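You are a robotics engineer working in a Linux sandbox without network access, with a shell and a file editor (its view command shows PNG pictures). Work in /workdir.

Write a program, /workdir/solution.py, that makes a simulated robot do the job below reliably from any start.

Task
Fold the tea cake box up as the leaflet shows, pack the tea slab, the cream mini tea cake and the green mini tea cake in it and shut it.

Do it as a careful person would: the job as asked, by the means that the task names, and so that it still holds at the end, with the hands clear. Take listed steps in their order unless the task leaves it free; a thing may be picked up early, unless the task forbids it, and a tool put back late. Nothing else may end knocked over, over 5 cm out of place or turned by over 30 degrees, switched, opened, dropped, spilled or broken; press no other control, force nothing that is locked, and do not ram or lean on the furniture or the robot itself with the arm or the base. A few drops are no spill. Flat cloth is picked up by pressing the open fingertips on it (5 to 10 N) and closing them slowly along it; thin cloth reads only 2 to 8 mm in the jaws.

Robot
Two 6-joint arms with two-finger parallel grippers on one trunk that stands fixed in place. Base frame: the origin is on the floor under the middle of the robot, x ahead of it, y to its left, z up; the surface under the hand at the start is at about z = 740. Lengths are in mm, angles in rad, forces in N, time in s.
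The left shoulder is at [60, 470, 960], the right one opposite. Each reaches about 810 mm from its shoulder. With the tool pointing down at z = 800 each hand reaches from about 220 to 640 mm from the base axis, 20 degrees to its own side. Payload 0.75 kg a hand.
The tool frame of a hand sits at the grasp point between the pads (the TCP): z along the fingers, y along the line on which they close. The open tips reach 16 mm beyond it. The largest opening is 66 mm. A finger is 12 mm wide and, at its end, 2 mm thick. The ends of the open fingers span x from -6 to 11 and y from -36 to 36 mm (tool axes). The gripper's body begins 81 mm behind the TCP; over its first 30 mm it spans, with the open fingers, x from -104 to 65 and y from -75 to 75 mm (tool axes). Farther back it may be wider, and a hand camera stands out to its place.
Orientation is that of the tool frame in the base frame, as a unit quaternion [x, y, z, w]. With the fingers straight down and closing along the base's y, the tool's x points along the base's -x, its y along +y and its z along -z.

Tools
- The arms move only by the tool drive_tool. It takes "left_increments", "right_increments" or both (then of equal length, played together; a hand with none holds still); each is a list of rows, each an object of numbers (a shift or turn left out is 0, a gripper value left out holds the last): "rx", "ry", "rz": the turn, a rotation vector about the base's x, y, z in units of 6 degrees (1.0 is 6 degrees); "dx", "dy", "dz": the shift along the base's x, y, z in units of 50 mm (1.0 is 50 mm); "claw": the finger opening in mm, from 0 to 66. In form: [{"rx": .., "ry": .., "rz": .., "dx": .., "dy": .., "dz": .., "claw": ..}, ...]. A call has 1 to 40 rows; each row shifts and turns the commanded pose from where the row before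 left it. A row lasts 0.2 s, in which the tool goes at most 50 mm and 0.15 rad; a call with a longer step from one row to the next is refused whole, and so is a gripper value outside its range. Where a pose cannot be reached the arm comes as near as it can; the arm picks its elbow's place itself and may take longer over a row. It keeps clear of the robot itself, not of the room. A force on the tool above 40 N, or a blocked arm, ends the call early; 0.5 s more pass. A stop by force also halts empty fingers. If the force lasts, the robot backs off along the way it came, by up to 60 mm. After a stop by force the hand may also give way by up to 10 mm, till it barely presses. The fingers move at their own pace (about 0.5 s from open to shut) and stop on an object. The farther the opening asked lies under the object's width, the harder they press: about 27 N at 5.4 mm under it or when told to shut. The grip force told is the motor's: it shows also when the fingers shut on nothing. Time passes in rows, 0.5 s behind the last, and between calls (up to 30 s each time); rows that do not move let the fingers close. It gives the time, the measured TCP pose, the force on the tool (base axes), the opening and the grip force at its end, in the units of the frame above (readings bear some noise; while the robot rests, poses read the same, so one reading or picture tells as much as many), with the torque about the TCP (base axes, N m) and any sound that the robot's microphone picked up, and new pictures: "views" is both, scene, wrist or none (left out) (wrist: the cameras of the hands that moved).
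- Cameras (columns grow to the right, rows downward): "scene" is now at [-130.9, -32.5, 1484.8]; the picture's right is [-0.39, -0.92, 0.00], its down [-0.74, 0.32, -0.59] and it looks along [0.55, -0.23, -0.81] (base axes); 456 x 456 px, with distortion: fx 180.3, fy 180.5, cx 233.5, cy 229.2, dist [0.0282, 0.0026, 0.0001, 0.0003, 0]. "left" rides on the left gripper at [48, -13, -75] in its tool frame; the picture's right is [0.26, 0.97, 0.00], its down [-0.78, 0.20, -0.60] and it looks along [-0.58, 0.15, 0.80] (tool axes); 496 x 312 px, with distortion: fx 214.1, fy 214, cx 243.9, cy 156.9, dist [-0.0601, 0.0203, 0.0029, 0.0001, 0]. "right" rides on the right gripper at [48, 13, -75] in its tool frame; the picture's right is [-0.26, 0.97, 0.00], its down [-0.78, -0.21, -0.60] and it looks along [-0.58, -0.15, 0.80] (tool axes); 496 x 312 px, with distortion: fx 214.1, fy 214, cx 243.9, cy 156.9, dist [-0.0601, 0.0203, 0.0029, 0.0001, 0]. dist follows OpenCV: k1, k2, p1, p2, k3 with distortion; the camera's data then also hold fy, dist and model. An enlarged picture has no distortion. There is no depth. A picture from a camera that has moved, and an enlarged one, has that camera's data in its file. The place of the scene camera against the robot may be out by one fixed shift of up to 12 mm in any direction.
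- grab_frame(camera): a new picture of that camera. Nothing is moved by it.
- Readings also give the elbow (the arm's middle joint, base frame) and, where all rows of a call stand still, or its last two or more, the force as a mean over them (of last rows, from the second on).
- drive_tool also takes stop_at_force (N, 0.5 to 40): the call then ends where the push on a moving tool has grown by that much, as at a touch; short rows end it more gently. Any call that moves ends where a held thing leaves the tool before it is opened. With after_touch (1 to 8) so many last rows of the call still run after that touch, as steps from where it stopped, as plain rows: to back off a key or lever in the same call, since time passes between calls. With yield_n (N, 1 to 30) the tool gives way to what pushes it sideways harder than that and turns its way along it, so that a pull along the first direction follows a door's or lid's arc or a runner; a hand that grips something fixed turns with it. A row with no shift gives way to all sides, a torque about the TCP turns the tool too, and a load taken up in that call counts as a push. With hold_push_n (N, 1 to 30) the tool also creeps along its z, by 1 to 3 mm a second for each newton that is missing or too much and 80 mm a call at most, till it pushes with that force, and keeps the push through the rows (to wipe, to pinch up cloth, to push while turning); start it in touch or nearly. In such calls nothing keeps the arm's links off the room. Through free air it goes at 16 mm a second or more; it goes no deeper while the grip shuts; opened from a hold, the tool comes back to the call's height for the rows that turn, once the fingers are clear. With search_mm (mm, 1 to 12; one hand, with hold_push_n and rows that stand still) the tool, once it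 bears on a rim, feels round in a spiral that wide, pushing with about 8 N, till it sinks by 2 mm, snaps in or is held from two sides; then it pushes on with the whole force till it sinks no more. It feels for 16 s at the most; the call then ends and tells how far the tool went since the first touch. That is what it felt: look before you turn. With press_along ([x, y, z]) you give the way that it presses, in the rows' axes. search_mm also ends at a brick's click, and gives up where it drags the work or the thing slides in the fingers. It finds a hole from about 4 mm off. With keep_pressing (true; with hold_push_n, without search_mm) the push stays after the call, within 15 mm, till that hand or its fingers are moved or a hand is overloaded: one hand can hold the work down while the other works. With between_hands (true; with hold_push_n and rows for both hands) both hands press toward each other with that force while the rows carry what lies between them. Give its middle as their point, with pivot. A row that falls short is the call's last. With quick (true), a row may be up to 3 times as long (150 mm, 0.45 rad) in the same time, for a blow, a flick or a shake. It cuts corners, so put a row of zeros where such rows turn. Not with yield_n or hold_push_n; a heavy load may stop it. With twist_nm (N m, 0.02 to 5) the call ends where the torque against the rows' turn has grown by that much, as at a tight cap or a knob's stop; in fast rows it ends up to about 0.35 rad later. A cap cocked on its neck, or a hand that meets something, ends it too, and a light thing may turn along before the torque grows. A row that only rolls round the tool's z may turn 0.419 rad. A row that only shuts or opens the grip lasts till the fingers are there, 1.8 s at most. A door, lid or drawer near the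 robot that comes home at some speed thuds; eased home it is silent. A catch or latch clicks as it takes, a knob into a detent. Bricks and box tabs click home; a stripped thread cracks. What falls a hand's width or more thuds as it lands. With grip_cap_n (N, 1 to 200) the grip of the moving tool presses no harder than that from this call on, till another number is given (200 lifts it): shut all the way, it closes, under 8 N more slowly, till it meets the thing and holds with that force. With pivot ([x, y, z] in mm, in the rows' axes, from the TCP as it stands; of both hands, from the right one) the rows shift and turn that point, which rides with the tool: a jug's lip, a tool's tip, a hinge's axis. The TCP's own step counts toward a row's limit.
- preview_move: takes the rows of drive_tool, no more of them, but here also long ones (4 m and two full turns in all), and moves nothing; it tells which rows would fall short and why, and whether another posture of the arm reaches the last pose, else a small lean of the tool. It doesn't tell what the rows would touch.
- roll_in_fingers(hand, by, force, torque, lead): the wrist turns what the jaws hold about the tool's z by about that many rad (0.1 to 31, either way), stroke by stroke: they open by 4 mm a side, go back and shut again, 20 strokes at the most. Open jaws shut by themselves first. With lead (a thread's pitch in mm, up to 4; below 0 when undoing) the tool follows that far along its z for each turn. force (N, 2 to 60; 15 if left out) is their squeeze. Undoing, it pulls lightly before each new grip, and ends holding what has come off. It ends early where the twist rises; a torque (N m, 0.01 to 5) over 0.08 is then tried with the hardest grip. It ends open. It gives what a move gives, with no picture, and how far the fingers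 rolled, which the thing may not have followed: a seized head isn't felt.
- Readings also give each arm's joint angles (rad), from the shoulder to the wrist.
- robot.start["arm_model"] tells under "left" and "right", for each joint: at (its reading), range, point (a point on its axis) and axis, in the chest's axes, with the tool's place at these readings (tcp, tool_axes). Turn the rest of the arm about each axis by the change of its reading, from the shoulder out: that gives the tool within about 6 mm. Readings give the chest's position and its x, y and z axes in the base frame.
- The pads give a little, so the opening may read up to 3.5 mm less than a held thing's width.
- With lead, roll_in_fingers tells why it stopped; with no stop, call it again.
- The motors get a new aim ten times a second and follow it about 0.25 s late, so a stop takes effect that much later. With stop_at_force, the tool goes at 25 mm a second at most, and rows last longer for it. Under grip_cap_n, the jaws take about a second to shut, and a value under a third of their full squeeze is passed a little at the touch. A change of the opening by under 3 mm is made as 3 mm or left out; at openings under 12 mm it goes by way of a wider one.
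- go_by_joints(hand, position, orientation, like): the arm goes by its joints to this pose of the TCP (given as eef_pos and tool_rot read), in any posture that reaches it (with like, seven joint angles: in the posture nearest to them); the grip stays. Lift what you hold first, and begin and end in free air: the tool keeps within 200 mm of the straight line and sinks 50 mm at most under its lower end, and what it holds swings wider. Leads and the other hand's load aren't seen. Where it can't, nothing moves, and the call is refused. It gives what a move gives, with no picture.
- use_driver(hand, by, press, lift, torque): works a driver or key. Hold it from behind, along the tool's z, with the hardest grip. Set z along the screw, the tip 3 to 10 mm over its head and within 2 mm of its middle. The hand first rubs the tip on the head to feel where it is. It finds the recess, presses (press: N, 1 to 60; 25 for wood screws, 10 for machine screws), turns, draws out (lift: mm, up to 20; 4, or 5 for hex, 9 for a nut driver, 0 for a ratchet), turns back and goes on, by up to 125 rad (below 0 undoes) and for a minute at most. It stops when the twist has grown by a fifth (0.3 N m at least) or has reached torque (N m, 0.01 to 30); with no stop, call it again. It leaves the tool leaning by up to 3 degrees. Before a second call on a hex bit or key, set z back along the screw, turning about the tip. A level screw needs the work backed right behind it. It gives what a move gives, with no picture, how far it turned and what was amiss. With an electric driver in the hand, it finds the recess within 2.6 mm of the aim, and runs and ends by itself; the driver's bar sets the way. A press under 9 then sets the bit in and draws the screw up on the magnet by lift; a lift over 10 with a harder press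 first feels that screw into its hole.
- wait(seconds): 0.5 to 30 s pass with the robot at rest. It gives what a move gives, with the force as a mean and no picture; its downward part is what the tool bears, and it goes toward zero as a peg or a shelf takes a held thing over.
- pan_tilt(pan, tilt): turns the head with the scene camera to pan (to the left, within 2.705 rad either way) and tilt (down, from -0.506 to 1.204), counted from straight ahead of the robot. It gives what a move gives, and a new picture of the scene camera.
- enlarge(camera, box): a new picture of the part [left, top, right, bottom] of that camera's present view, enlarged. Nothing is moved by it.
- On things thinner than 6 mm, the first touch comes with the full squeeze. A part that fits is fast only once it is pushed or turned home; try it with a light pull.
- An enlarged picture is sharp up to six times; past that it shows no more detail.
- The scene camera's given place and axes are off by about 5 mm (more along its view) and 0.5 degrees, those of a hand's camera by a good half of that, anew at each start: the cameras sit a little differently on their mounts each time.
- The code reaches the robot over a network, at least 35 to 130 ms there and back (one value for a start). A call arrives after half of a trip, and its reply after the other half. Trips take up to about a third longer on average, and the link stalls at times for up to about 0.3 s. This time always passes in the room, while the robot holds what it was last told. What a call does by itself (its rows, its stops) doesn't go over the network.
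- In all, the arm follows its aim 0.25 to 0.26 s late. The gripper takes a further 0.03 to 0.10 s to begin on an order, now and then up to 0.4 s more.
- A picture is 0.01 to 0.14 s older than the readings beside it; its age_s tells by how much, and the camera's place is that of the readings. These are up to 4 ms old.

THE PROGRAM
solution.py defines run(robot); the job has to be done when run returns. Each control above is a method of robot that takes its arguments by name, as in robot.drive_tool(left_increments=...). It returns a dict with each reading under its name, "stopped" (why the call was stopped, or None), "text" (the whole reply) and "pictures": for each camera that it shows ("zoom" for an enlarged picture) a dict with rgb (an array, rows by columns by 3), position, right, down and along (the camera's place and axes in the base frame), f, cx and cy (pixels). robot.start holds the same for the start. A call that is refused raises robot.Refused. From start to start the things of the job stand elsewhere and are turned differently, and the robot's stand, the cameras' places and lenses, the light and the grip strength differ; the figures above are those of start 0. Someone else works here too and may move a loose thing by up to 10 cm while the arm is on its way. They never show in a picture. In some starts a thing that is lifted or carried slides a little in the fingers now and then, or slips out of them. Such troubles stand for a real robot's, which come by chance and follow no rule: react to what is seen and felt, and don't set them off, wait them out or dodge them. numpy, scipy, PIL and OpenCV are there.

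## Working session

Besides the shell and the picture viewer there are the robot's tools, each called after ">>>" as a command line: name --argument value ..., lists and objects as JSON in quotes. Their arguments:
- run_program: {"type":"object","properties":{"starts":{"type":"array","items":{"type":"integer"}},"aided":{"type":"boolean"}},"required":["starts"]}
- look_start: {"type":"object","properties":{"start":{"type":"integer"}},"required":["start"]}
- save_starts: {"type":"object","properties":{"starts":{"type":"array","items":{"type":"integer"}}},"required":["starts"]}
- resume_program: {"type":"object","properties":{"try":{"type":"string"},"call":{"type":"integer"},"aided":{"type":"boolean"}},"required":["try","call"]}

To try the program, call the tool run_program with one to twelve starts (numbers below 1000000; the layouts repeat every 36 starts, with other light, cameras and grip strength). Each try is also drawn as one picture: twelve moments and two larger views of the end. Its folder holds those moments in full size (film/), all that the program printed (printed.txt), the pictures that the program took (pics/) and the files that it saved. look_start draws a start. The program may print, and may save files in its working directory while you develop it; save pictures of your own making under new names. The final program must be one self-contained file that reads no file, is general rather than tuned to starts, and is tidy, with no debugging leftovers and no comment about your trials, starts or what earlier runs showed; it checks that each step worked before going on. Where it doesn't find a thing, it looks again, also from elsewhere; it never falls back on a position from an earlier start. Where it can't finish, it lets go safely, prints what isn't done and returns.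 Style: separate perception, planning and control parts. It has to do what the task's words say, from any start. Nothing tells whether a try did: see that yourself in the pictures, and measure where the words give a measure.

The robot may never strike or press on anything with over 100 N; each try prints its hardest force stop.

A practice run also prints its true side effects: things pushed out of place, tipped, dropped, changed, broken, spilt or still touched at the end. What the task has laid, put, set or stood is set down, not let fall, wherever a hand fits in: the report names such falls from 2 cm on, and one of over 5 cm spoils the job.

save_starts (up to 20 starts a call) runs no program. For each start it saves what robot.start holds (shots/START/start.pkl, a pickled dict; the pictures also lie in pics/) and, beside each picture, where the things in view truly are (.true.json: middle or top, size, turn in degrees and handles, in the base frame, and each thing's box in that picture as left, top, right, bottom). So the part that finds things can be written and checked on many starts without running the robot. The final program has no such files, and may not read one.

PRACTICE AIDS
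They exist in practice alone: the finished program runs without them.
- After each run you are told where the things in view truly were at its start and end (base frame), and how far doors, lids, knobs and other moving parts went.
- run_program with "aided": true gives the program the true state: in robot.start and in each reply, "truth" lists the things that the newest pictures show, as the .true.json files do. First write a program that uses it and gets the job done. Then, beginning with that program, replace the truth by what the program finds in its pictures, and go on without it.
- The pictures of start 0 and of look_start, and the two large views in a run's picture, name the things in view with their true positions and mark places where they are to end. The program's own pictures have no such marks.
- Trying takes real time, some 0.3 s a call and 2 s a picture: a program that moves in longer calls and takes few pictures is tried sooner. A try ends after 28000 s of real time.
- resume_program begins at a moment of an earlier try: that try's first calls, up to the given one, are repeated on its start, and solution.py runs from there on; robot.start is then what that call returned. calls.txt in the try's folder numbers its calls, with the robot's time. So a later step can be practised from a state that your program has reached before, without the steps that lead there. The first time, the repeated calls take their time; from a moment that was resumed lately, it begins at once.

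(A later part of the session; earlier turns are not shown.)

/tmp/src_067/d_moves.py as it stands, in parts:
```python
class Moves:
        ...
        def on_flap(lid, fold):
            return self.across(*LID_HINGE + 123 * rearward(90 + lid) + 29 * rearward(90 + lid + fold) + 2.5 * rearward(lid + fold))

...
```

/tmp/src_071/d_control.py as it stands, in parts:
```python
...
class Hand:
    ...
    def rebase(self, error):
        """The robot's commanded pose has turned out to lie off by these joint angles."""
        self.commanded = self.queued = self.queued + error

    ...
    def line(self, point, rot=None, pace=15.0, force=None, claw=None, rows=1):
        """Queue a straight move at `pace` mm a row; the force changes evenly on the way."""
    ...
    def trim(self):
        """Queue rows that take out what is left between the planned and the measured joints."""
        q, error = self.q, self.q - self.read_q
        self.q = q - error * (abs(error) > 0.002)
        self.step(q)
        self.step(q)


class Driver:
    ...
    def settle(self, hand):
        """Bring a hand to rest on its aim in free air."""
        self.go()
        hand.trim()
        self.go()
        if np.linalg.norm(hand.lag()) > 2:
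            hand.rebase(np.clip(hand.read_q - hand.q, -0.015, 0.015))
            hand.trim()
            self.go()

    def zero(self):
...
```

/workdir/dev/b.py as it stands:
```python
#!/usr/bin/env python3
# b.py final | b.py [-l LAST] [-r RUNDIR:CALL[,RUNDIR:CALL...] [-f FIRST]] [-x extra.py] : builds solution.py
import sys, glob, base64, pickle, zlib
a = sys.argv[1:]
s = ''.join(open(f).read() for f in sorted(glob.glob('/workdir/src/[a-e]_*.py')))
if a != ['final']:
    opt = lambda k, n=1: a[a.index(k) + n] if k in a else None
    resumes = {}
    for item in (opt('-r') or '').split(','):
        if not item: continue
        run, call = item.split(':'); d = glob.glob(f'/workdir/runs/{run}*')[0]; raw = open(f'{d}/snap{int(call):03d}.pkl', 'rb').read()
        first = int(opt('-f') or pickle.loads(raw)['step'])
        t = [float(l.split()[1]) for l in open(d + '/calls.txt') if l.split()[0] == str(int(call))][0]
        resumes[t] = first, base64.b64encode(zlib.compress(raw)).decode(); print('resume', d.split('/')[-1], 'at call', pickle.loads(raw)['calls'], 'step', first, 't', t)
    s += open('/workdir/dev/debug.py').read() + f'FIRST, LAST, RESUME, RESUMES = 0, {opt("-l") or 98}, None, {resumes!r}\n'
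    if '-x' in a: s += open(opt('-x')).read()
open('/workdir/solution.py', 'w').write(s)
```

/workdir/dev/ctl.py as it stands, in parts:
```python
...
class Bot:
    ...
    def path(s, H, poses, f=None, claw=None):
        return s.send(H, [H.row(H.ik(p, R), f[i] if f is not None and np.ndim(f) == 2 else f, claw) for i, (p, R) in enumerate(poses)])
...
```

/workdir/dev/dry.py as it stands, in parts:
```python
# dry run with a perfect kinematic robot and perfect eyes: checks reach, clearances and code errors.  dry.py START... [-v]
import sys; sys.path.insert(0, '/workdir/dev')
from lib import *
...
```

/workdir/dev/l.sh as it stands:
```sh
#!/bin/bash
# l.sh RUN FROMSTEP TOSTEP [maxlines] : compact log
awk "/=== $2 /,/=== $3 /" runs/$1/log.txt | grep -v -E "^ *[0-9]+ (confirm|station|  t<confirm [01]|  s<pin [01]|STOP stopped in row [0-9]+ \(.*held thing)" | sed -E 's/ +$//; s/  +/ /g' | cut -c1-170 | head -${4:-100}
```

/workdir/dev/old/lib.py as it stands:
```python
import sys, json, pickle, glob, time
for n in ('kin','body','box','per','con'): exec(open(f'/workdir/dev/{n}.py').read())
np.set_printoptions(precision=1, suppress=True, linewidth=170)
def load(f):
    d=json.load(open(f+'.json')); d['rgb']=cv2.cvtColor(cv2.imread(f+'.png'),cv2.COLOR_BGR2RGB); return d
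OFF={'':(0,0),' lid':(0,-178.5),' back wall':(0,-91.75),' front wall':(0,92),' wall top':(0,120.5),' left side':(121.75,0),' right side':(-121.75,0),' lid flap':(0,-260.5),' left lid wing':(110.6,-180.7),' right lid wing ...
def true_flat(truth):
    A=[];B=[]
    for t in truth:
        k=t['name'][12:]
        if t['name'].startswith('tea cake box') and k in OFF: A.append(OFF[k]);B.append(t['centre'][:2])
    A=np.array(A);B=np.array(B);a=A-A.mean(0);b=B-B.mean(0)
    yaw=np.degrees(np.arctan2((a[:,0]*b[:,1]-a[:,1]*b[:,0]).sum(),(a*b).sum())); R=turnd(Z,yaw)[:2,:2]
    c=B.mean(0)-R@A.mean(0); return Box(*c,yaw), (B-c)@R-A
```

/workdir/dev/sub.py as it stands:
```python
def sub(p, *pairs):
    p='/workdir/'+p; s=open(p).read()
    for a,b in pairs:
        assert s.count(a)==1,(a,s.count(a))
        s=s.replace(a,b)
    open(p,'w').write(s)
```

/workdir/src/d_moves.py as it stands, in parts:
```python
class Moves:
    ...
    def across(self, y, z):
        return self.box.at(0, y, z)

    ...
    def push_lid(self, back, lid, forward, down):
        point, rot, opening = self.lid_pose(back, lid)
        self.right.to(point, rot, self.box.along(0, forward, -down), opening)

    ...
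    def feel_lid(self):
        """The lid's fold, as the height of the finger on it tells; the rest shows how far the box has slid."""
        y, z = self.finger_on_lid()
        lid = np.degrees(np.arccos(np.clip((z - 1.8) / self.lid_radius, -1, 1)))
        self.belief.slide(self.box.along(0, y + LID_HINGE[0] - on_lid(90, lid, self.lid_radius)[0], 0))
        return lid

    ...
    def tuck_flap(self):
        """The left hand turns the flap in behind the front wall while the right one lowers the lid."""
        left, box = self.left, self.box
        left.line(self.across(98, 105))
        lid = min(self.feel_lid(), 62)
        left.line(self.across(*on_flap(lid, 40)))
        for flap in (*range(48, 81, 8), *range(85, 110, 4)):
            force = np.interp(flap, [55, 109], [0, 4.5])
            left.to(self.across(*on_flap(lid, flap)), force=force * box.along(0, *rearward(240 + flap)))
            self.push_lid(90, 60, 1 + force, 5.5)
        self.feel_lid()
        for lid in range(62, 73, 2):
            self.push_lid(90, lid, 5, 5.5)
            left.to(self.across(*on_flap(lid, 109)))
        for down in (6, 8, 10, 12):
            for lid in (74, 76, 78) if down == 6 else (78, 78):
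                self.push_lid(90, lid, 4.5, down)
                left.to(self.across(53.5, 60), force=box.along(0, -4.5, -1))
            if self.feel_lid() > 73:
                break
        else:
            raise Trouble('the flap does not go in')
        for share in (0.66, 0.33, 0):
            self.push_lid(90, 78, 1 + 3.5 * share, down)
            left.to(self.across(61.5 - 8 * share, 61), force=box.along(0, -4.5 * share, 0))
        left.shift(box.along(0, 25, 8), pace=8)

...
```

```bash
cd /workdir && for s in 2 4 14 17 18 20 21 22 23 24 25; do echo "--- $s"; dev/l.sh 071_start$s 17 99 100 | grep -E "tip_lid|tuck_flap|press_lid|felt" | cut -c1-150; done
```

```text
--- 2
482 tip_lid L[1,70,40] e[1,1,0] F[-3,4,1] o0 R[-1,-165,38] e[-1,-1,-6] F[-2,-1,4] o0
483 tip_lid L[-1,67,38] e[-1,-2,-2] F[0,3,1] o0 R[-3,-45,52] e[-3,-1,-8] F[-4,-8,9] o66 lid=67 Nbe=90 bw=90 Fbe=90 box=[386, 43, -2]
483 felt lid=68 r=53 box [386.4 39.1 -1.4] err [ 0.4 -3.9 0.6]
484 tuck_flap L[-2,98,104] e[-2,0,-1] F[4,-3,-3] o0 R[-4,-47,50] e[-4,-1,-9] F[4,5,0] o66 lid=69 bw=90
484 felt lid=70 r=53 box [386.3 33.6 -1.4] err [ 0.3 -9.4 -0.4]
485 tuck_flap L[0,49,82] e[0,0,0] F[-4,8,4] o0 R[-6,-46,51] e[-6,0,-8] F[3,-2,0] o66 flap=96 lid=74 Nbe=89 bw=85 Fbe=89 box=[385, 37, -1]
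485 felt lid=70 r=53 box [386.2 29.3 -1.4] err [ 1.2 -7.7 -0.4]
486 tuck_flap L[-3,55,55] e[-3,2,-5] F[2,3,0] o0 R[-5,-38,43] e[-5,4,-3] F[-5,-9,9] o66 flap=113 lid=81 bw=88
486 felt lid=80 r=53 box [386.3 31.9 -1.4] err [ 1.3 -5.1 -0.4]
487 press_lid L[-1,87,69] e[-1,0,0] F[4,-4,-3] o0 R[-5,-41,37] e[-5,1,-9] F[-3,-4,4] o66 flap=90 lid=89 top=81
487 felt lid=87 r=53 box [386.2 30.8 -1.4] err [ 1.2 -7.2 -0.4]
488 press_lid R[-5,-38,32] e[-5,3,-5] F[-4,-5,14] o66 flap=87 lid=93 Nbe=90 bw=90 Fbe=90
489 press_lid R[-1,-56,88] e[-1,-2,-6] F[4,5,-3] o66 flap=85 lid=94 bw=88
--- 4
409 tip_lid L[3,70,40] e[3,1,0] F[-2,2,3] o0 R[-1,-166,39] e[-1,-2,-4] F[-3,-3,3] o0 box=[399, 49, -1]
410 tip_lid L[0,66,39] e[0,-3,-1] F[-1,5,3] o0 R[-4,-45,53] e[-4,-1,-7] F[-5,-5,4] o66 bw=91 lid=67 fw=90 Nfe=91 top=82 box=[397, 47, -2]
410 felt lid=68 r=54 box [392. 47.5 -1.5] err [-5. 0.5 0.5]
411 tuck_flap L[-2,98,104] e[-2,0,-1] F[3,-2,-4] o0 R[-6,-47,52] e[-6,-1,-7] F[4,4,-1] o66 fw=90 inn=97
411 felt lid=68 r=54 box [391.9 42.5 -1.5] err [-4.1 -3.5 0.5]
412 tuck_flap L[1,49,82] e[1,0,0] F[-3,9,4] o0 R[-7,-46,53] e[-7,0,-7] F[1,0,-1] o66 bw=85 Nbe=89 lid=74 Fbe=89 Nfe=90 flap=93 box=[396, 40, -2]
412 felt lid=68 r=54 box [391.8 38.6 -1.5] err [-4.2 -1.4 0.5]
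413 tuck_flap L[-3,56,55] e[-3,2,-5] F[0,5,1] o0 R[-7,-40,43] e[-7,2,-4] F[-4,-8,7] o66 bw=87 lid=85 Nw=92 flap=104
413 felt lid=82 r=54 box [391.8 39.4 -1.5] err [-4.2 -0.6 0.5]
414 press_lid L[0,87,68] e[0,0,-1] F[4,-3,-3] o0 R[-7,-41,41] e[-7,1,-6] F[-3,-2,4] o66 lid=88 flap=91
414 felt lid=84 r=54 box [391.8 39. -1.5] err [-4.2 -0. 0.5]
415 press_lid R[-7,-40,33] e[-7,1,-4] F[-3,-4,15] o66 bw=89 Nbe=91 lid=94 Fbe=91 top=81 inn=98 flap=86
416 press_lid R[-3,-55,90] e[-3,-1,-5] F[5,6,-2] o66 bw=88 Fw=93 flap=85
--- 14
427 tip_lid L[0,69,41] e[0,0,1] F[-4,4,2] o0 R[-1,-164,39] e[-1,0,-4] F[-3,-2,4] o0
428 tip_lid L[-4,66,39] e[-4,-3,-1] F[-3,4,2] o0 R[-3,-45,53] e[-3,-1,-7] F[-5,-9,8] o66 lid=66 bw=91 Nfe=90 top=81 box=[389, 50, -1]
428 felt lid=67 r=54 box [390.1 46.3 -0.6] err [ 1.1 -3.7 0.4]
429 tuck_flap L[-2,96,106] e[-2,-2,1] F[4,-3,-3] o0 R[-3,-46,52] e[-3,0,-8] F[5,4,-1] o66 inn=98
429 felt lid=69 r=54 box [390.1 42. -0.6] err [ 1.1 -7. -0.6]
430 tuck_flap L[0,50,82] e[0,1,1] F[-5,9,4] o0 R[-5,-44,52] e[-5,2,-7] F[3,-1,-2] o66 flap=100 lid=73 Nbe=89 bw=85 Nfe=90 Fbe=89 box=[388, 47, 0]
430 felt lid=69 r=54 box [390. 39.9 -0.6] err [ 2. -7.1 -0.6]
431 tuck_flap L[-1,54,58] e[-1,1,-2] F[2,3,0] o0 R[-6,-38,46] e[-6,4,-1] F[-6,-10,9] o66 flap=114 lid=80 bw=89
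431 felt lid=79 r=54 box [390.1 43.1 -0.6] err [ 2.1 -3.9 -0.6]
432 press_lid L[-1,85,71] e[-1,-2,2] F[4,-2,-4] o0 R[-5,-40,39] e[-5,1,-8] F[-6,-6,4] o66 flap=91 lid=88
432 felt lid=87 r=54 box [390.1 42.6 -0.6] err [ 1.1 -4.4 -0.6]
433 press_lid R[-5,-38,33] e[-5,2,-4] F[-4,-5,16] o66 flap=88 lid=93 Nbe=91 bw=90 Fbe=91
434 press_lid R[-2,-53,91] e[-2,1,-4] F[5,6,-3] o66 flap=86 lid=94 bw=88 box=[390, 49, -1]
--- 17
466 tip_lid L[0,71,41] e[0,2,1] F[-3,3,2] o0 R[0,-162,44] e[0,2,0] F[-3,-1,3] o0
467 tip_lid L[-2,67,40] e[-2,-2,0] F[-2,3,2] o0 R[-2,-44,57] e[-2,0,-4] F[-5,-8,7] o66 bw=91 lid=64 top=84 inn=95
467 felt lid=65 r=56 box [388.2 43.8 -1.1] err [-1.8 -2.2 -0.1]
468 tuck_flap L[-2,101,105] e[-2,3,0] F[4,-3,-4] o0 R[-2,-43,55] e[-2,1,-6] F[4,4,0] o66 lid=65
468 felt lid=67 r=56 box [388.1 41.7 -1.1] err [-1.9 -4.3 -0.1]
469 tuck_flap L[-1,50,82] e[-1,1,1] F[-2,7,4] o0 R[-5,-44,55] e[-5,0,-6] F[1,-1,0] o66 Nbe=91 bw=85 lid=72 flap=98 Fbe=91
469 felt lid=67 r=56 box [388.1 39.1 -1.1] err [-1.9 -6.9 -0.1]
470 tuck_flap L[-5,56,57] e[-5,2,-3] F[1,4,-1] o0 R[-4,-37,49] e[-4,4,0] F[-6,-10,7] o66 Nbe=90 bw=90 lid=78 flap=112 Fbe=90 box=[390, 44, -1]
470 felt lid=78 r=56 box [388.2 43.1 -1.1] err [-1.8 -0.9 -0.1]
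471 press_lid L[-4,88,70] e[-4,2,1] F[3,-3,-4] o0 R[-3,-40,44] e[-3,1,-5] F[-3,-4,4] o66 bw=89 lid=85 flap=94 box=[390, 46, -1]
471 felt lid=84 r=56 box [388.2 42.8 -1.1] err [-1.8 -3.2 -0.1]
472 press_lid R[-3,-38,36] e[-3,1,-3] F[-4,-5,11] o66 Nbe=92 bw=90 lid=92 flap=87 inn=97 Fbe=93
473 press_lid R[1,-51,95] e[1,1,-2] F[5,5,-1] o66 bw=88 lid=93 top=82 Fbe=91
--- 18
464 tip_lid L[1,71,40] e[1,2,0] F[-3,3,1] o0 R[-1,-165,39] e[-1,0,-4] F[-2,-1,4] o0
465 tip_lid L[-1,67,38] e[-1,-2,-2] F[0,3,2] o0 R[-4,-45,53] e[-4,-1,-7] F[-3,-5,5] o66 lid=65 bw=90 box=[382, 36, -4]
465 felt lid=67 r=53 box [385.6 41.3 -1.8] err [3.6 5.3 2.2]
466 tuck_flap L[-2,99,104] e[-2,1,-1] F[4,-3,-4] o0 R[-5,-48,52] e[-5,-2,-7] F[5,5,-1] o66 top=78
466 felt lid=69 r=53 box [385.5 35.9 -1.8] err [3.5 0.9 1.2]
467 tuck_flap L[-2,49,81] e[-2,0,-1] F[-4,8,2] o0 R[-6,-47,53] e[-6,0,-6] F[1,-2,-1] o66 flap=110 lid=68 bw=86
467 felt lid=68 r=53 box [385.3 31.8 -1.8] err [ 3.3 -3.2 1.2]
468 tuck_flap L[-4,56,56] e[-4,2,-4] F[2,3,1] o0 R[-6,-38,45] e[-6,4,-1] F[-5,-8,7] o66 flap=120 lid=78 bw=89
468 felt lid=79 r=53 box [385.4 35.8 -1.8] err [3.4 0.8 1.2]
469 press_lid L[-2,88,67] e[-2,1,-2] F[3,-3,-4] o0 R[-6,-39,40] e[-6,2,-6] F[-1,-2,4] o66 flap=96 lid=82 bw=90
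469 felt lid=85 r=53 box [385.5 37.1 -1.8] err [3.5 2.1 1.2]
470 press_lid R[-6,-41,32] e[-6,0,-5] F[-2,-2,13] o66 flap=88 lid=93
471 press_lid R[-1,-56,89] e[-1,-2,-6] F[4,4,-4] o66 flap=87 bw=88
--- 20
418 tip_lid L[1,70,42] e[1,1,2] F[-3,2,2] o0 R[-2,-162,44] e[-2,2,0] F[-3,-2,3] o0
419 tip_lid L[0,67,39] e[0,-2,-1] F[1,1,0] o0 R[-3,-44,55] e[-3,1,-5] F[-4,-6,6] o66 bw=90 lid=64 box=[391, 42, -2]
419 felt lid=66 r=56 box [388.5 40.8 -1.3] err [-2.5 -1.2 0.7]
420 tuck_flap L[-1,100,106] e[-1,2,1] F[4,-3,-4] o0 R[-4,-45,53] e[-4,0,-7] F[2,3,-1] o66 lid=66
420 felt lid=69 r=56 box [388.4 36.8 -1.3] err [-2.6 -5.2 0.7]
421 tuck_flap L[2,50,84] e[2,1,2] F[-4,8,3] o0 R[-6,-44,54] e[-6,1,-6] F[3,0,-2] o66 bw=85 Nbe=89 lid=72 flap=98 Fbe=89 top=83 box=[391, 39, -2]
421 felt lid=68 r=56 box [388.3 34.3 -1.3] err [-2.7 -4.7 0.7]
422 tuck_flap L[-4,55,59] e[-4,2,-1] F[1,4,2] o0 R[-5,-38,47] e[-5,3,-1] F[-5,-9,6] o66 bw=87 lid=82 flap=106
422 felt lid=79 r=56 box [388.4 37.2 -1.3] err [-2.6 -1.8 0.7]
423 press_lid L[-2,88,70] e[-2,1,1] F[4,-3,-3] o0 R[-4,-40,43] e[-4,1,-5] F[-4,-5,5] o66 lid=86 flap=92
423 felt lid=83 r=56 box [388.4 37.3 -1.3] err [-2.6 -2.7 0.7]
424 press_lid R[-4,-39,34] e[-4,1,-4] F[-4,-7,12] o66 bw=88 Nbe=91 lid=94 flap=85 Fw=93 Fbe=91 inn=98
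425 press_lid R[0,-52,95] e[0,1,-1] F[6,5,-3] o66 lid=95 top=80
--- 21
440 tip_lid L[-1,70,40] e[-1,1,0] F[-4,3,3] o0 R[0,-165,49] e[0,0,6] F[-3,-1,4] o0
441 tip_lid L[-2,66,39] e[-2,-3,-1] F[0,2,1] o0 R[-1,-46,60] e[-1,-2,0] F[-4,-6,5] o66 lid=59 bw=90 box=[387, 38, -2]
441 felt lid=61 r=57 box [386.8 42. -1.1] err [-0.2 4. 0.9]
442 tuck_flap L[-3,99,104] e[-3,1,-1] F[4,-2,-3] o0 R[-3,-47,59] e[-3,-3,-2] F[4,4,-1] o66
442 felt lid=63 r=57 box [386.7 37.6 -1.1] err [-0.3 -0.4 0.9]
443 tuck_flap L[-3,48,83] e[-3,-1,1] F[-4,7,3] o0 R[-7,-45,58] e[-7,-1,-3] F[1,-2,0] o66 flap=100 lid=69 Nbe=89 bw=84 Fbe=89 box=[387, 35, -2]
443 felt lid=64 r=57 box [386.7 34.5 -1.1] err [-0.3 -0.5 0.9]
444 tuck_flap L[-5,53,57] e[-5,0,-3] F[0,3,1] o0 R[-5,-37,53] e[-5,4,4] F[-4,-8,6] o66 flap=113 lid=75 bw=89
444 felt lid=74 r=57 box [386.7 39.1 -1.1] err [-0.3 4.1 0.9]
445 press_lid L[-2,89,67] e[-2,3,-2] F[4,-3,-3] o0 R[-4,-40,48] e[-4,0,-1] F[-5,-5,4] o66 flap=97 lid=79 bw=90
445 felt lid=80 r=57 box [386.7 38.9 -1.1] err [-0.3 3.9 0.9]
446 press_lid R[-4,-42,35] e[-4,-3,-4] F[-1,0,9] o66 flap=84 lid=95 bw=88
447 press_lid R[0,-54,99] e[0,-2,2] F[5,5,-2] o66
--- 22
404 tip_lid L[0,69,42] e[0,0,2] F[-4,4,2] o0 R[-1,-162,41] e[-1,2,-4] F[-3,-2,4] o0
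405 tip_lid L[-2,65,41] e[-2,-4,1] F[-3,4,2] o0 R[-2,-46,54] e[-2,-2,-7] F[-4,-8,6] o66 bw=90 lid=67 box=[385, 42, -2]
405 felt lid=68 r=55 box [388.4 40.7 -1.6] err [ 3.4 -1.3 0.4]
406 tuck_flap L[-2,100,106] e[-2,2,1] F[4,-3,-3] o0 R[-3,-46,52] e[-3,0,-7] F[3,5,-2] o66
406 felt lid=69 r=55 box [388.3 36.4 -1.6] err [ 3.3 -5.6 0.4]
407 tuck_flap L[-1,48,85] e[-1,-1,3] F[-4,8,3] o0 R[-5,-47,53] e[-5,-2,-7] F[3,0,-1] o66 bw=85 lid=73 flap=89 box=[385, 36, -1]
407 felt lid=69 r=55 box [388.2 31.1 -1.6] err [ 3.2 -4.9 -0.6]
408 tuck_flap L[-4,55,58] e[-4,2,-2] F[1,6,1] o0 R[-5,-39,44] e[-5,2,-3] F[-6,-10,7] o66 bw=87 Nw=92 lid=84 flap=106
408 felt lid=82 r=55 box [388.2 32.6 -1.6] err [ 3.2 -2.4 -0.6]
409 press_lid L[-2,86,71] e[-2,-1,2] F[4,-2,-3] o0 R[-5,-40,42] e[-5,1,-5] F[-2,-5,6] o66 lid=86 flap=92 top=82
409 felt lid=84 r=55 box [388.2 32.7 -1.6] err [ 3.2 -2.3 -0.6]
410 press_lid R[-5,-40,34] e[-5,0,-4] F[-1,-2,11] o66 bw=88 lid=95 flap=85 top=81 inn=98
411 press_lid R[-1,-54,93] e[-1,-1,-3] F[5,5,-3] o66 Fw=93
--- 23
424 tip_lid L[0,69,42] e[0,0,2] F[-3,3,3] o0 R[0,-164,43] e[0,1,0] F[-3,-2,3] o0
425 tip_lid L[-2,65,41] e[-2,-4,1] F[-2,3,2] o0 R[-3,-45,57] e[-3,-1,-4] F[-5,-8,7] o66 bw=90 lid=64 Nfe=90 box=[388, 47, -2]
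425 felt lid=65 r=57 box [389.5 46.4 -1.3] err [ 1.5 -0.6 0.7]
426 tuck_flap L[-1,97,106] e[-1,-1,1] F[4,-2,-3] o0 R[-4,-45,56] e[-4,-2,-5] F[4,5,-1] o66 top=82
426 felt lid=67 r=57 box [389.4 41.9 -1.3] err [ 1.4 -5.1 0.7]
427 tuck_flap L[-2,48,83] e[-2,-1,1] F[-5,7,3] o0 R[-6,-44,56] e[-6,-1,-5] F[4,1,-1] o66 bw=87 lid=66 flap=112
427 felt lid=66 r=57 box [389.3 38.2 -1.3] err [ 2.3 -7.8 0.7]
428 tuck_flap L[-3,53,60] e[-3,-1,0] F[2,3,0] o0 R[-6,-37,52] e[-6,2,2] F[-5,-9,7] o66 bw=89 Nbe=90 lid=75 Fbe=90 flap=124
428 felt lid=76 r=57 box [389.4 41.2 -1.3] err [ 2.4 -4.8 0.7]
429 press_lid L[-2,85,70] e[-2,-2,1] F[5,-4,-4] o0 R[-6,-40,46] e[-6,0,-4] F[-4,-5,4] o66 bw=88 lid=83 flap=94
429 felt lid=82 r=57 box [389.3 40.3 -1.3] err [ 2.3 -5.7 0.7]
430 press_lid R[-6,-40,37] e[-6,0,-3] F[-2,-3,11] o66 lid=95 flap=84
431 press_lid R[-1,-55,97] e[-1,-2,-1] F[5,6,-2] o66
--- 24
448 tip_lid L[3,69,41] e[3,0,1] F[-3,3,2] o0 R[0,-164,40] e[0,0,-3] F[-3,-2,3] o0
449 tip_lid L[0,66,41] e[0,-3,1] F[-2,3,3] o0 R[-5,-45,50] e[-5,-1,-10] F[-3,-6,5] o66 bw=91 lid=68 inn=95 box=[391, 43, -2]
449 felt lid=71 r=53 box [385.7 39. -1.5] err [-5.3 -4. 0.5]
450 tuck_flap L[-2,99,106] e[-2,1,1] F[4,-3,-3] o0 R[-6,-47,50] e[-6,0,-9] F[4,5,0] o66 lid=67
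450 felt lid=71 r=53 box [385.6 34.4 -1.5] err [-5.4 -8.6 0.5]
451 tuck_flap L[0,50,83] e[0,1,2] F[-2,8,3] o0 R[-8,-47,51] e[-8,0,-8] F[3,1,-1] o66 Nbe=89 bw=85 lid=73 flap=88 Fbe=89 box=[390, 38, -2]
451 felt lid=70 r=53 box [385.5 29.9 -1.5] err [-4.5 -8.1 0.5]
452 tuck_flap L[-2,54,59] e[-2,1,-1] F[0,4,3] o0 R[-6,-42,39] e[-6,0,-7] F[-5,-9,6] o66 bw=87 lid=87 flap=91 Fw=92 box=[390, 33, -1]
452 felt lid=85 r=53 box [385.5 28.8 -1.5] err [-4.5 -4.2 -0.5]
453 press_lid L[-1,87,70] e[-1,0,1] F[3,-4,-3] o0 R[-6,-41,39] e[-6,0,-8] F[3,3,2] o66
453 felt lid=86 r=53 box [385.5 27.9 -1.5] err [-4.5 -5.1 -0.5]
454 press_lid R[-6,-39,32] e[-6,2,-5] F[-1,-4,14] o66 Nbe=92 bw=91 lid=92 flap=88 Fbe=92
455 press_lid R[-4,-53,88] e[-4,1,-6] F[4,5,-3] o66 Nbe=90 bw=88 lid=95 flap=84 Fbe=90
--- 25
472 tip_lid L[1,69,43] e[1,0,3] F[-2,2,2] o0 R[-2,-166,45] e[-2,-1,2] F[-3,-2,4] o0
473 tip_lid L[-2,65,41] e[-2,-4,1] F[-3,4,3] o0 R[-3,-47,56] e[-3,-2,-4] F[-5,-11,7] o66 fw=90 bw=90 top=81 lid=64 Fbe=91 box=[385, 40, -2]
473 felt lid=65 r=55 box [389.2 37. -0.5] err [ 4.2 -3. 1.5]
474 tuck_flap L[-4,96,108] e[-4,-2,3] F[4,-2,-3] o0 R[-4,-46,55] e[-4,-1,-5] F[5,5,-1] o66 fw=90 inn=98
474 felt lid=66 r=55 box [389.2 33.6 -0.5] err [ 5.2 -5.4 1.5]
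475 tuck_flap L[-1,47,86] e[-1,-2,4] F[-4,8,2] o0 R[-8,-45,56] e[-8,-1,-4] F[0,-4,-1] o66 Nbe=89 bw=85 flap=102 lid=70 Fbe=89 box=[384, 38, -1]
475 felt lid=65 r=55 box [389.2 30.9 -0.5] err [ 5.2 -7.1 0.5]
476 tuck_flap L[-4,54,59] e[-4,0,-1] F[-1,4,0] o0 R[-7,-37,50] e[-7,4,2] F[-5,-9,7] o66 bw=89 flap=117 lid=77
476 felt lid=76 r=55 box [389.2 35.1 -0.5] err [ 5.2 -2.9 0.5]
477 press_lid L[-3,86,70] e[-3,-1,1] F[3,-2,-4] o0 R[-7,-40,45] e[-7,1,-3] F[-3,-4,6] o66 bw=90 flap=96 lid=81
477 felt lid=81 r=55 box [389.2 35.1 -0.5] err [ 5.2 -2.9 0.5]
478 press_lid R[-6,-40,35] e[-6,0,-3] F[-3,-4,10] o66 flap=88 lid=93
479 press_lid R[-3,-55,93] e[-3,-2,-3] F[3,3,-4] o66 bw=88 flap=87
```

```bash
cd /workdir && python3 - <<'EOF'
import sys
sys.path.insert(0,'/workdir/dev')
from sub import sub
sub('src/d_control.py',
("""            hand.rebase(np.clip(hand.read_q - hand.q, -0.015, 0.015))
            hand.trim()
""","""            hand.rebase(np.clip(hand.read_q - hand.q, -0.015, 0.015))
            self.unsure = True
            hand.trim()
"""))
sub('src/d_moves.py',
("""        lid = min(self.feel_lid(), 62)
        left.line(self.across(*on_flap(lid, 40)))
""","""        felt = self.feel_lid()
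        lid, sunk = min(felt, 62), np.clip(felt - 65, 0, 10)
        for share in (0.33, 0.66, 1):
            self.push_lid(90, 60 - share * sunk, 1, 5.5)
        left.line(self.across(*on_flap(lid, 40)))
"""),
("""            self.push_lid(90, 60, 1 + force, 5.5)
""","""            self.push_lid(90, 60 - sunk, 1 + force, 5.5)
"""),
("""            self.push_lid(90, lid, 5, 5.5)
""","""            self.push_lid(90, lid - sunk * (78 - lid) / 18, 5, 5.5)
"""))
EOF
for s in 2 4 14 17 18 19 20 21 22 23 24 25; do echo "--- $s"; grep -E "TROUBLE|FAIL" runs/071_start$s/log.txt | cut -c1-130 | awk '{print}' | head -14; done
```

```text
--- 2
 81   t<look FAIL 0.33/125 [368.6  68.6   0.1] err [-16.4  -5.4   3.1] 
394 TROUBLE the tea slab slipped out of the fingers
453   s<carry FAIL 0.56/55 [387.9  42.4  -1.3] err [-0.1 -4.6 -0.3] 
--- 4
381   s<carry FAIL 0.57/56 [393.2  50.5  -1.3] err [-6.8  0.5 -0.3] 
--- 14
398   s<carry FAIL 0.60/62 [390.7  49.   -0.2] err [-0.3 -4.  -0.2] 
--- 17
 82   t<look FAIL 0.31/118 [367.5  56.6  -0.4] err [-35.5  -6.4   9.6] 
 90   t<look FAIL 0.39/148 [367.7  55.4  -0.5] err [-17.3  -2.6   3.5] 
196   s<pin FAIL 0.62/68 [391.8  44.7   0.7] err [-2.2 -3.3 -0.3] 
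216 TROUBLE the fingertip slipped off the edge
377   t<look FAIL 0.55/262 [372.8  56.4  -1.5] err [-36.2  -1.6   0.5] 
--- 18
102   t<look FAIL 0.37/140 [370.4  74.    2.4] err [-14.6   5.    4.4] 
--- 19
419   s<carry FAIL 0.60/60 [388.1  45.8  -0.2] err [-0.9 -6.2 -0.2] 
497   s<try_shut FAIL 0.64/96 [389.7  28.4  -0.3] err [-2.3 -5.6 -0.3] 
498   s<try_shut FAIL 0.53/47 [390.8  27.9  -0.2] err [-1.2 -6.1 -0.2] 
524 TROUBLE it did not hold
--- 20
--- 21
 89   t<look FAIL 0.57/233 [368.8  56.9   0.7] err [11.8  4.9 -2.3] FS=94(80) Ffe=-10(-23) Fbe=-32(-23) 
--- 22
--- 23
--- 24
 45   tea slab right FAIL 0.29/21 [ 555.5 -252.7   68.4  739.5] shift [ 1.3 -0.1 -6.6 -0.1] true [ 520. -229.  750.] -108.0
 45 TROUBLE the tea slab has moved
 51   tea slab scene FAIL 0.32/26 [ 541.3 -242.    68.9  739.8] shift [-12.9  10.6  -6.1  -0.2] true [ 492. -216.  750.] -111.0
419   s<carry FAIL 0.53/61 [386.7  42.   -1. ] err [-7.3 -4.   0. ] 
--- 25
381   tea slab right FAIL 0.21/17 [ 487.8 -292.2    0.5  739.5] shift [ 3.2 13.2  0.8  0. ] true [ 541. -334.  750.] -180.0
381 TROUBLE the tea slab has moved
388   tea slab scene FAIL 0.18/15 [ 484.4 -283.9    0.5  739.9] shift [-0.2 21.5  0.7 -0.1] true [ 541. -334.  750.] -180.0
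```

```bash
cd /workdir && python3 dev/dry.py 0 3 2>&1 | tail -12; python3 dev/b.py && cp -r src /tmp/src_072
```

```text
== layout 0 [318.4  71.9  -0.1]
The box is folded, packed and shut.
   calls 271 pics 110 time 823 [[318, 55, 0], [420, 55, 0], [380, 40, 0], [399, 45, 0], [384, 47, 0], [377, 95, 0], [413, 128, 0], [384, 42, 0]]
    7:bite<pry hands=8; 7:pry<try_fold hands=8; 7:pry<try_fold hands=12; 7:pry<try_fold hands=13; 7:pry<try_fold hands=14; 7:pry<try_fold hands=9; 7:pry<try_fold hands=6; 7:pry<try_fold hands=3; 7:lift_clear<fold hands=8; 9:lift_clear<build_front hands=15; 17:tip_lid<try_shut card=-13
== layout 3 [415.3 173.7 -22.3]
The box is folded, packed and shut.
   calls 283 pics 114 time 848 [[364, 55, 0], [420, 55, 0], [380, 40, 0], [399, 45, 0], [384, 47, 0], [377, 95, 0], [413, 128, 0], [384, 42, 0]]
    7:bite<pry hands=8; 7:pry<try_fold hands=8; 7:pry<try_fold hands=12; 7:pry<try_fold hands=13; 7:pry<try_fold hands=14; 7:pry<try_fold hands=9; 7:pry<try_fold hands=6; 7:pry<try_fold hands=3; 7:lift_clear<fold hands=8; 9:lift_clear<build_front hands=15; 17:tip_lid<try_shut card=-13
```

>>> run_program --starts '[19,36,37,39,41,42,43,44,45,46,47,48]' --aided true

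```text
start 19: the program ran to its end; ended at 1222 s after 503 calls; force stops 0; side effects: none; picture: runs/072_start19/film.png
truly, at the start (base frame, mm): tea cake box middle [393.0, 162.0, 741.0], turned -151.0 degrees; tea slab middle [532.0, -266.0, 750.0], turned 78.0 degrees; tea cake box inside top [394.0, 160.0, 743.0], turned -151.0 degrees; mini tea cake middle [437.0, -199.0, 750.0], turned 158.0 degrees; mini tea cake middle [322.0, -177.0, 750.0], turned -12.0 degrees; tea cake box right lid wing middle [384.0, -51.0, 741.0], turned to 0.0 degrees (shut 90.0, open 0.0); tea cake box lid flap middle [519.0, -66.0, 741.0], turned to 0.0 degrees (shut 90.0, open 0.0); tea cake box right side middle [287.0, 103.0, 741.0], turned to 0.0 degrees (shut 90.0, open 0.0); tea cake box right back ear middle [331.0, 23.0, 741.0], turned to 0.0 degrees (shut 90.0, open 0.0); tea cake box lid middle [479.0, 5.0, 741.0], turned to -0.0 degrees (shut 90.0, open 0.0); tea cake box right front ear middle [242.0, 184.0, 741.0], turned to -0.0 degrees (shut 90.0, open 0.0); tea cake box back wall middle [437.0, 81.0, 741.0], turned to -0.0 degrees (shut 90.0, open 0.0); tea cake box front wall middle [349.0, 242.0, 741.0], turned to -0.0 degrees (shut 90.0, open 0.0); tea cake box wall top middle [335.0, 267.0, 741.0], turned to -0.0 degrees (shut 90.0, open 0.0); tea cake box inner wall middle [322.0, 291.0, 741.0], turned to -0.0 degrees (shut 90.0, open 0.0); tea cake box left lid wing middle [577.0, 56.0, 741.0], turned to 0.0 degrees (shut 90.0, open 0.0)
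truly, at the end (base frame, mm): tea cake box middle [386.0, 43.0, 741.0], turned 179.0 degrees; tea slab middle [394.0, 8.0, 753.0], turned 179.0 degrees; tea cake box inside top [386.0, 41.0, 743.0], turned 179.0 degrees; mini tea cake middle [424.0, 66.0, 753.0], turned 143.0 degrees; mini tea cake middle [347.0, 70.0, 753.0], turned -16.0 degrees; blue sample tube middle [478.0, -660.0, 803.0], turned -90.0 degrees; tea cake box wall top middle [388.0, 107.0, 792.0], turned to 80.3 degrees (shut 90.0, open 0.0); tea cake box front wall middle [388.0, 110.0, 767.0], turned to 89.5 degrees (shut 90.0, open 0.0); tea cake box inner wall middle [388.0, 103.0, 768.0], turned to 98.7 degrees (shut 90.0, open 0.0); tea cake box lid flap middle [388.0, 98.0, 771.0], turned to 87.5 degrees (shut 90.0, open 0.0); filling block middle [450.0, -720.0, 754.0], turned -90.0 degrees; tea cake box lid middle [386.0, 36.0, 791.0], turned to 92.3 degrees (shut 90.0, open 0.0); tea cake box right lid wing middle [295.0, 41.0, 773.0], turned to 93.0 degrees (shut 90.0, open 0.0); tea cake box right side middle [290.0, 45.0, 767.0], turned to 89.8 degrees (shut 90.0, open 0.0)
truly, parts that move: tea cake box right lid wing turns from 90 (shut) to 0 (open) degrees: 0 at the start, 0 to 172 on the way, 93 at the end; tea cake box lid flap turns from 90 (shut) to 0 (open) degrees: 0 at the start, 0 to 125.2 on the way, 87.5 at the end; tea cake box right side turns from 90 (shut) to 0 (open) degrees: 0 at the start, 0 to 153.5 on the way, 89.8 at the end; tea cake box right back ear turns from 90 (shut) to 0 (open) degrees: 0 at the start, -48.5 to 172 on the way, 92.9 at the end; tea cake box lid turns from 90 (shut) to 0 (open) degrees: -0 at the start, -0.2 to 92.9 on the way, 92.3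 at the end; tea cake box right front ear turns from 90 (shut) to 0 (open) degrees: -0 at the start, -48.6 to 172 on the way, 89.6 at the end; tea cake box back wall turns from 90 (shut) to 0 (open) degrees: -0 at the start, -0.5 to 90.5 on the way, 87.9 at the end; tea cake box front wall turns from 90 (shut) to 0 (open) degrees: -0 at the start, -0.1 to 91.6 on the way, 89.5 at the end
 39 bench 248 640 box [394.4 157.6  28.8]
348 TROUBLE the fingertip slipped off the edge
363 TROUBLE the fingertip slipped off the edge
The box is folded, packed and shut.
503 end t=1222 fw=89 top=75 inn=98 bw=87 lid=91 flap=86 FS=90 Ffe=90 Fbe=95 Fw=96 NS=88 Nfe=90 Nbe=95 Nw=94

start 36: the program ran to its end; ended at 1055 s after 442 calls; force stops 0; side effects: none; picture: runs/072_start36/film.png
truly, at the start (base frame, mm): tea cake box middle [318.0, 72.0, 741.0], turned 180.0 degrees; tea slab middle [495.0, -240.0, 750.0], turned -43.0 degrees; tea cake box inside top [318.0, 70.0, 743.0], turned 180.0 degrees; mini tea cake middle [328.0, -299.0, 750.0], turned 177.0 degrees; mini tea cake middle [514.0, -337.0, 750.0], turned 97.0 degrees; tea cake box back wall middle [318.0, -20.0, 741.0], turned to -0.0 degrees (shut 90.0, open 0.0); tea cake box left back ear middle [440.0, -19.0, 741.0], turned to 0.0 degrees (shut 90.0, open 0.0); tea cake box left side middle [440.0, 72.0, 741.0], turned to 0.0 degrees (shut 90.0, open 0.0); tea cake box lid middle [318.0, -106.0, 741.0], turned to -0.0 degrees (shut 90.0, open 0.0); tea cake box front wall middle [319.0, 164.0, 741.0], turned to -0.0 degrees (shut 90.0, open 0.0); tea cake box right side middle [197.0, 72.0, 741.0], turned to -0.0 degrees (shut 90.0, open 0.0); tea cake box lid flap middle [318.0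, -188.0, 741.0], turned to 0.0 degrees (shut 90.0, open 0.0); tea cake box left lid wing middle [429.0, -109.0, 741.0], turned to 0.0 degrees (shut 90.0, open 0.0); tea cake box wall top middle [319.0, 192.0, 741.0], turned to -0.0 degrees (shut 90.0, open 0.0); tea cake box left front ear middle [440.0, 164.0, 741.0], turned to -0.0 degrees (shut 90.0, open 0.0); tea cake box right lid wing middle [208.0, -109.0, 741.0], turned to 0.0 degrees (shut 90.0, open 0.0)
truly, at the end (base frame, mm): tea cake box middle [377.0, 47.0, 741.0], turned 179.0 degrees; tea slab middle [385.0, 11.0, 753.0], turned -1.0 degrees; tea cake box inside top [376.0, 45.0, 743.0], turned 179.0 degrees; mini tea cake middle [414.0, 70.0, 753.0], turned 154.0 degrees; mini tea cake middle [337.0, 71.0, 753.0], turned 140.0 degrees; tea cake box wall top middle [377.0, 110.0, 792.0], turned to 80.1 degrees (shut 90.0, open 0.0); tea cake box front wall middle [377.0, 114.0, 767.0], turned to 89.5 degrees (shut 90.0, open 0.0); blue sample tube middle [428.0, -710.0, 803.0], turned -90.0 degrees; tea cake box inner wall middle [377.0, 106.0, 768.0], turned to 99.0 degrees (shut 90.0, open 0.0); tea cake box lid flap middle [377.0, 102.0, 770.0], turned to 87.1 degrees (shut 90.0, open 0.0); leaflet middle [713.0, 333.0, 873.0], turned -93.0 degrees; tea cake box lid middle [376.0, 40.0, 791.0], turned to 92.7 degrees (shut 90.0, open 0.0); tea cake box right lid wing middle [286.0, 44.0, 772.0], turned to 93.4 degrees (shut 90.0, open 0.0); tea cake box right side middle [280.0, 48.0, 767.0], turned to 89.6 degrees (shut 90.0, open 0.0); tea cake box back wall middle [376.0, -21.0, 767.0], turned to 87.7 degrees (shut 90.0, open 0.0)
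truly, parts that move: tea cake box back wall turns from 90 (shut) to 0 (open) degrees: -0 at the start, -0.4 to 90.6 on the way, 87.7 at the end; tea cake box left back ear turns from 90 (shut) to 0 (open) degrees: 0 at the start, -40.1 to 172 on the way, 91.6 at the end; tea cake box left side turns from 90 (shut) to 0 (open) degrees: 0 at the start, 0 to 151.1 on the way, 89.6 at the end; tea cake box lid turns from 90 (shut) to 0 (open) degrees: -0 at the start, -0.1 to 92.8 on the way, 92.7 at the end; tea cake box front wall turns from 90 (shut) to 0 (open) degrees: -0 at the start, -0.1 to 90.8 on the way, 89.5 at the end; tea cake box right side turns from 90 (shut) to 0 (open) degrees: -0 at the start, -0 to 159.8 on the way, 89.6 at the end; tea cake box lid flap turns from 90 (shut) to 0 (open) degrees: 0 at the start, 0 to 125.4 on the way, 87.1 at the end; tea cake box left lid wing turns from 90 (shut) to 0 (open) degrees: 0 at the start, 0 to 172 on the way, 93.8 at the end
 39 bench 232 588 box [323.6  64.9  -0.8]
359 TROUBLE the cream cake has moved
The box is folded, packed and shut.
442 end t=1055 fw=89 top=75 inn=98 bw=87 lid=91 flap=86 FS=90 Ffe=90 Fbe=94 Fw=96 NS=88 Nfe=90 Nbe=96 Nw=94

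start 37: the program ran to its end; ended at 1155 s after 485 calls; force stops 0; side effects: none; picture: runs/072_start37/film.png
truly, at the start (base frame, mm): tea cake box middle [455.0, 257.0, 741.0], turned 142.0 degrees; tea slab middle [436.0, -70.0, 750.0], turned 70.0 degrees; tea cake box inside top [454.0, 256.0, 743.0], turned 142.0 degrees; mini tea cake middle [320.0, -108.0, 750.0], turned -62.0 degrees; mini tea cake middle [542.0, -185.0, 750.0], turned -139.0 degrees; tea cake box front wall middle [511.0, 329.0, 741.0], turned to -0.0 degrees (shut 90.0, open 0.0); tea cake box wall top middle [529.0, 352.0, 741.0], turned to -0.0 degrees (shut 90.0, open 0.0); tea cake box right side middle [359.0, 332.0, 741.0], turned to 0.0 degrees (shut 90.0, open 0.0); tea cake box inner wall middle [546.0, 373.0, 741.0], turned to -0.0 degrees (shut 90.0, open 0.0); tea cake box right front ear middle [416.0, 405.0, 741.0], turned to -0.0 degrees (shut 90.0, open 0.0); tea cake box back wall middle [398.0, 185.0, 741.0], turned to -0.0 degrees (shut 90.0, open 0.0); tea cake box left side middle [550.0, 182.0, 741.0], turned to 0.0 degrees (shut 90.0, open 0.0); tea cake box left front ear middle [607.0, 255.0, 741.0], turned to -0.0 degrees (shut 90.0, open 0.0); tea cake box right back ear middle [303.0, 260.0, 741.0], turned to 0.0 degrees (shut 90.0, open 0.0); tea cake box left back ear middle [494.0, 110.0, 741.0], turned to 0.0 degrees (shut 90.0, open 0.0); tea cake box lid flap middle [294.0, 52.0, 741.0], turned to 0.0 degrees (shut 90.0, open 0.0)
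truly, at the end (base frame, mm): tea cake box middle [393.0, 46.0, 741.0], turned 178.0 degrees; tea slab middle [400.0, 8.0, 753.0], turned 178.0 degrees; tea cake box inside top [393.0, 44.0, 743.0], turned 178.0 degrees; mini tea cake middle [432.0, 65.0, 753.0], turned -79.0 degrees; mini tea cake middle [351.0, 69.0, 753.0], turned -140.0 degrees; blue sample tube middle [478.0, -560.0, 803.0], turned -90.0 degrees; filling block middle [450.0, -620.0, 754.0], turned -90.0 degrees; tea cake box wall top middle [395.0, 110.0, 792.0], turned to 79.1 degrees (shut 90.0, open 0.0); tea cake box front wall middle [395.0, 113.0, 767.0], turned to 89.5 degrees (shut 90.0, open 0.0); tea cake box inner wall middle [395.0, 106.0, 768.0], turned to 99.9 degrees (shut 90.0, open 0.0); tea cake box lid flap middle [395.0, 101.0, 766.0], turned to 85.3 degrees (shut 90.0, open 0.0); tea cake box lid middle [393.0, 39.0, 789.0], turned to 94.5 degrees (shut 90.0, open 0.0); tea cake box right side middle [296.0, 49.0, 767.0], turned to 89.8 degrees (shut 90.0, open 0.0); tea cake box right lid wing middle [302.0, 44.0, 770.0], turned to 93.2 degrees (shut 90.0, open 0.0)
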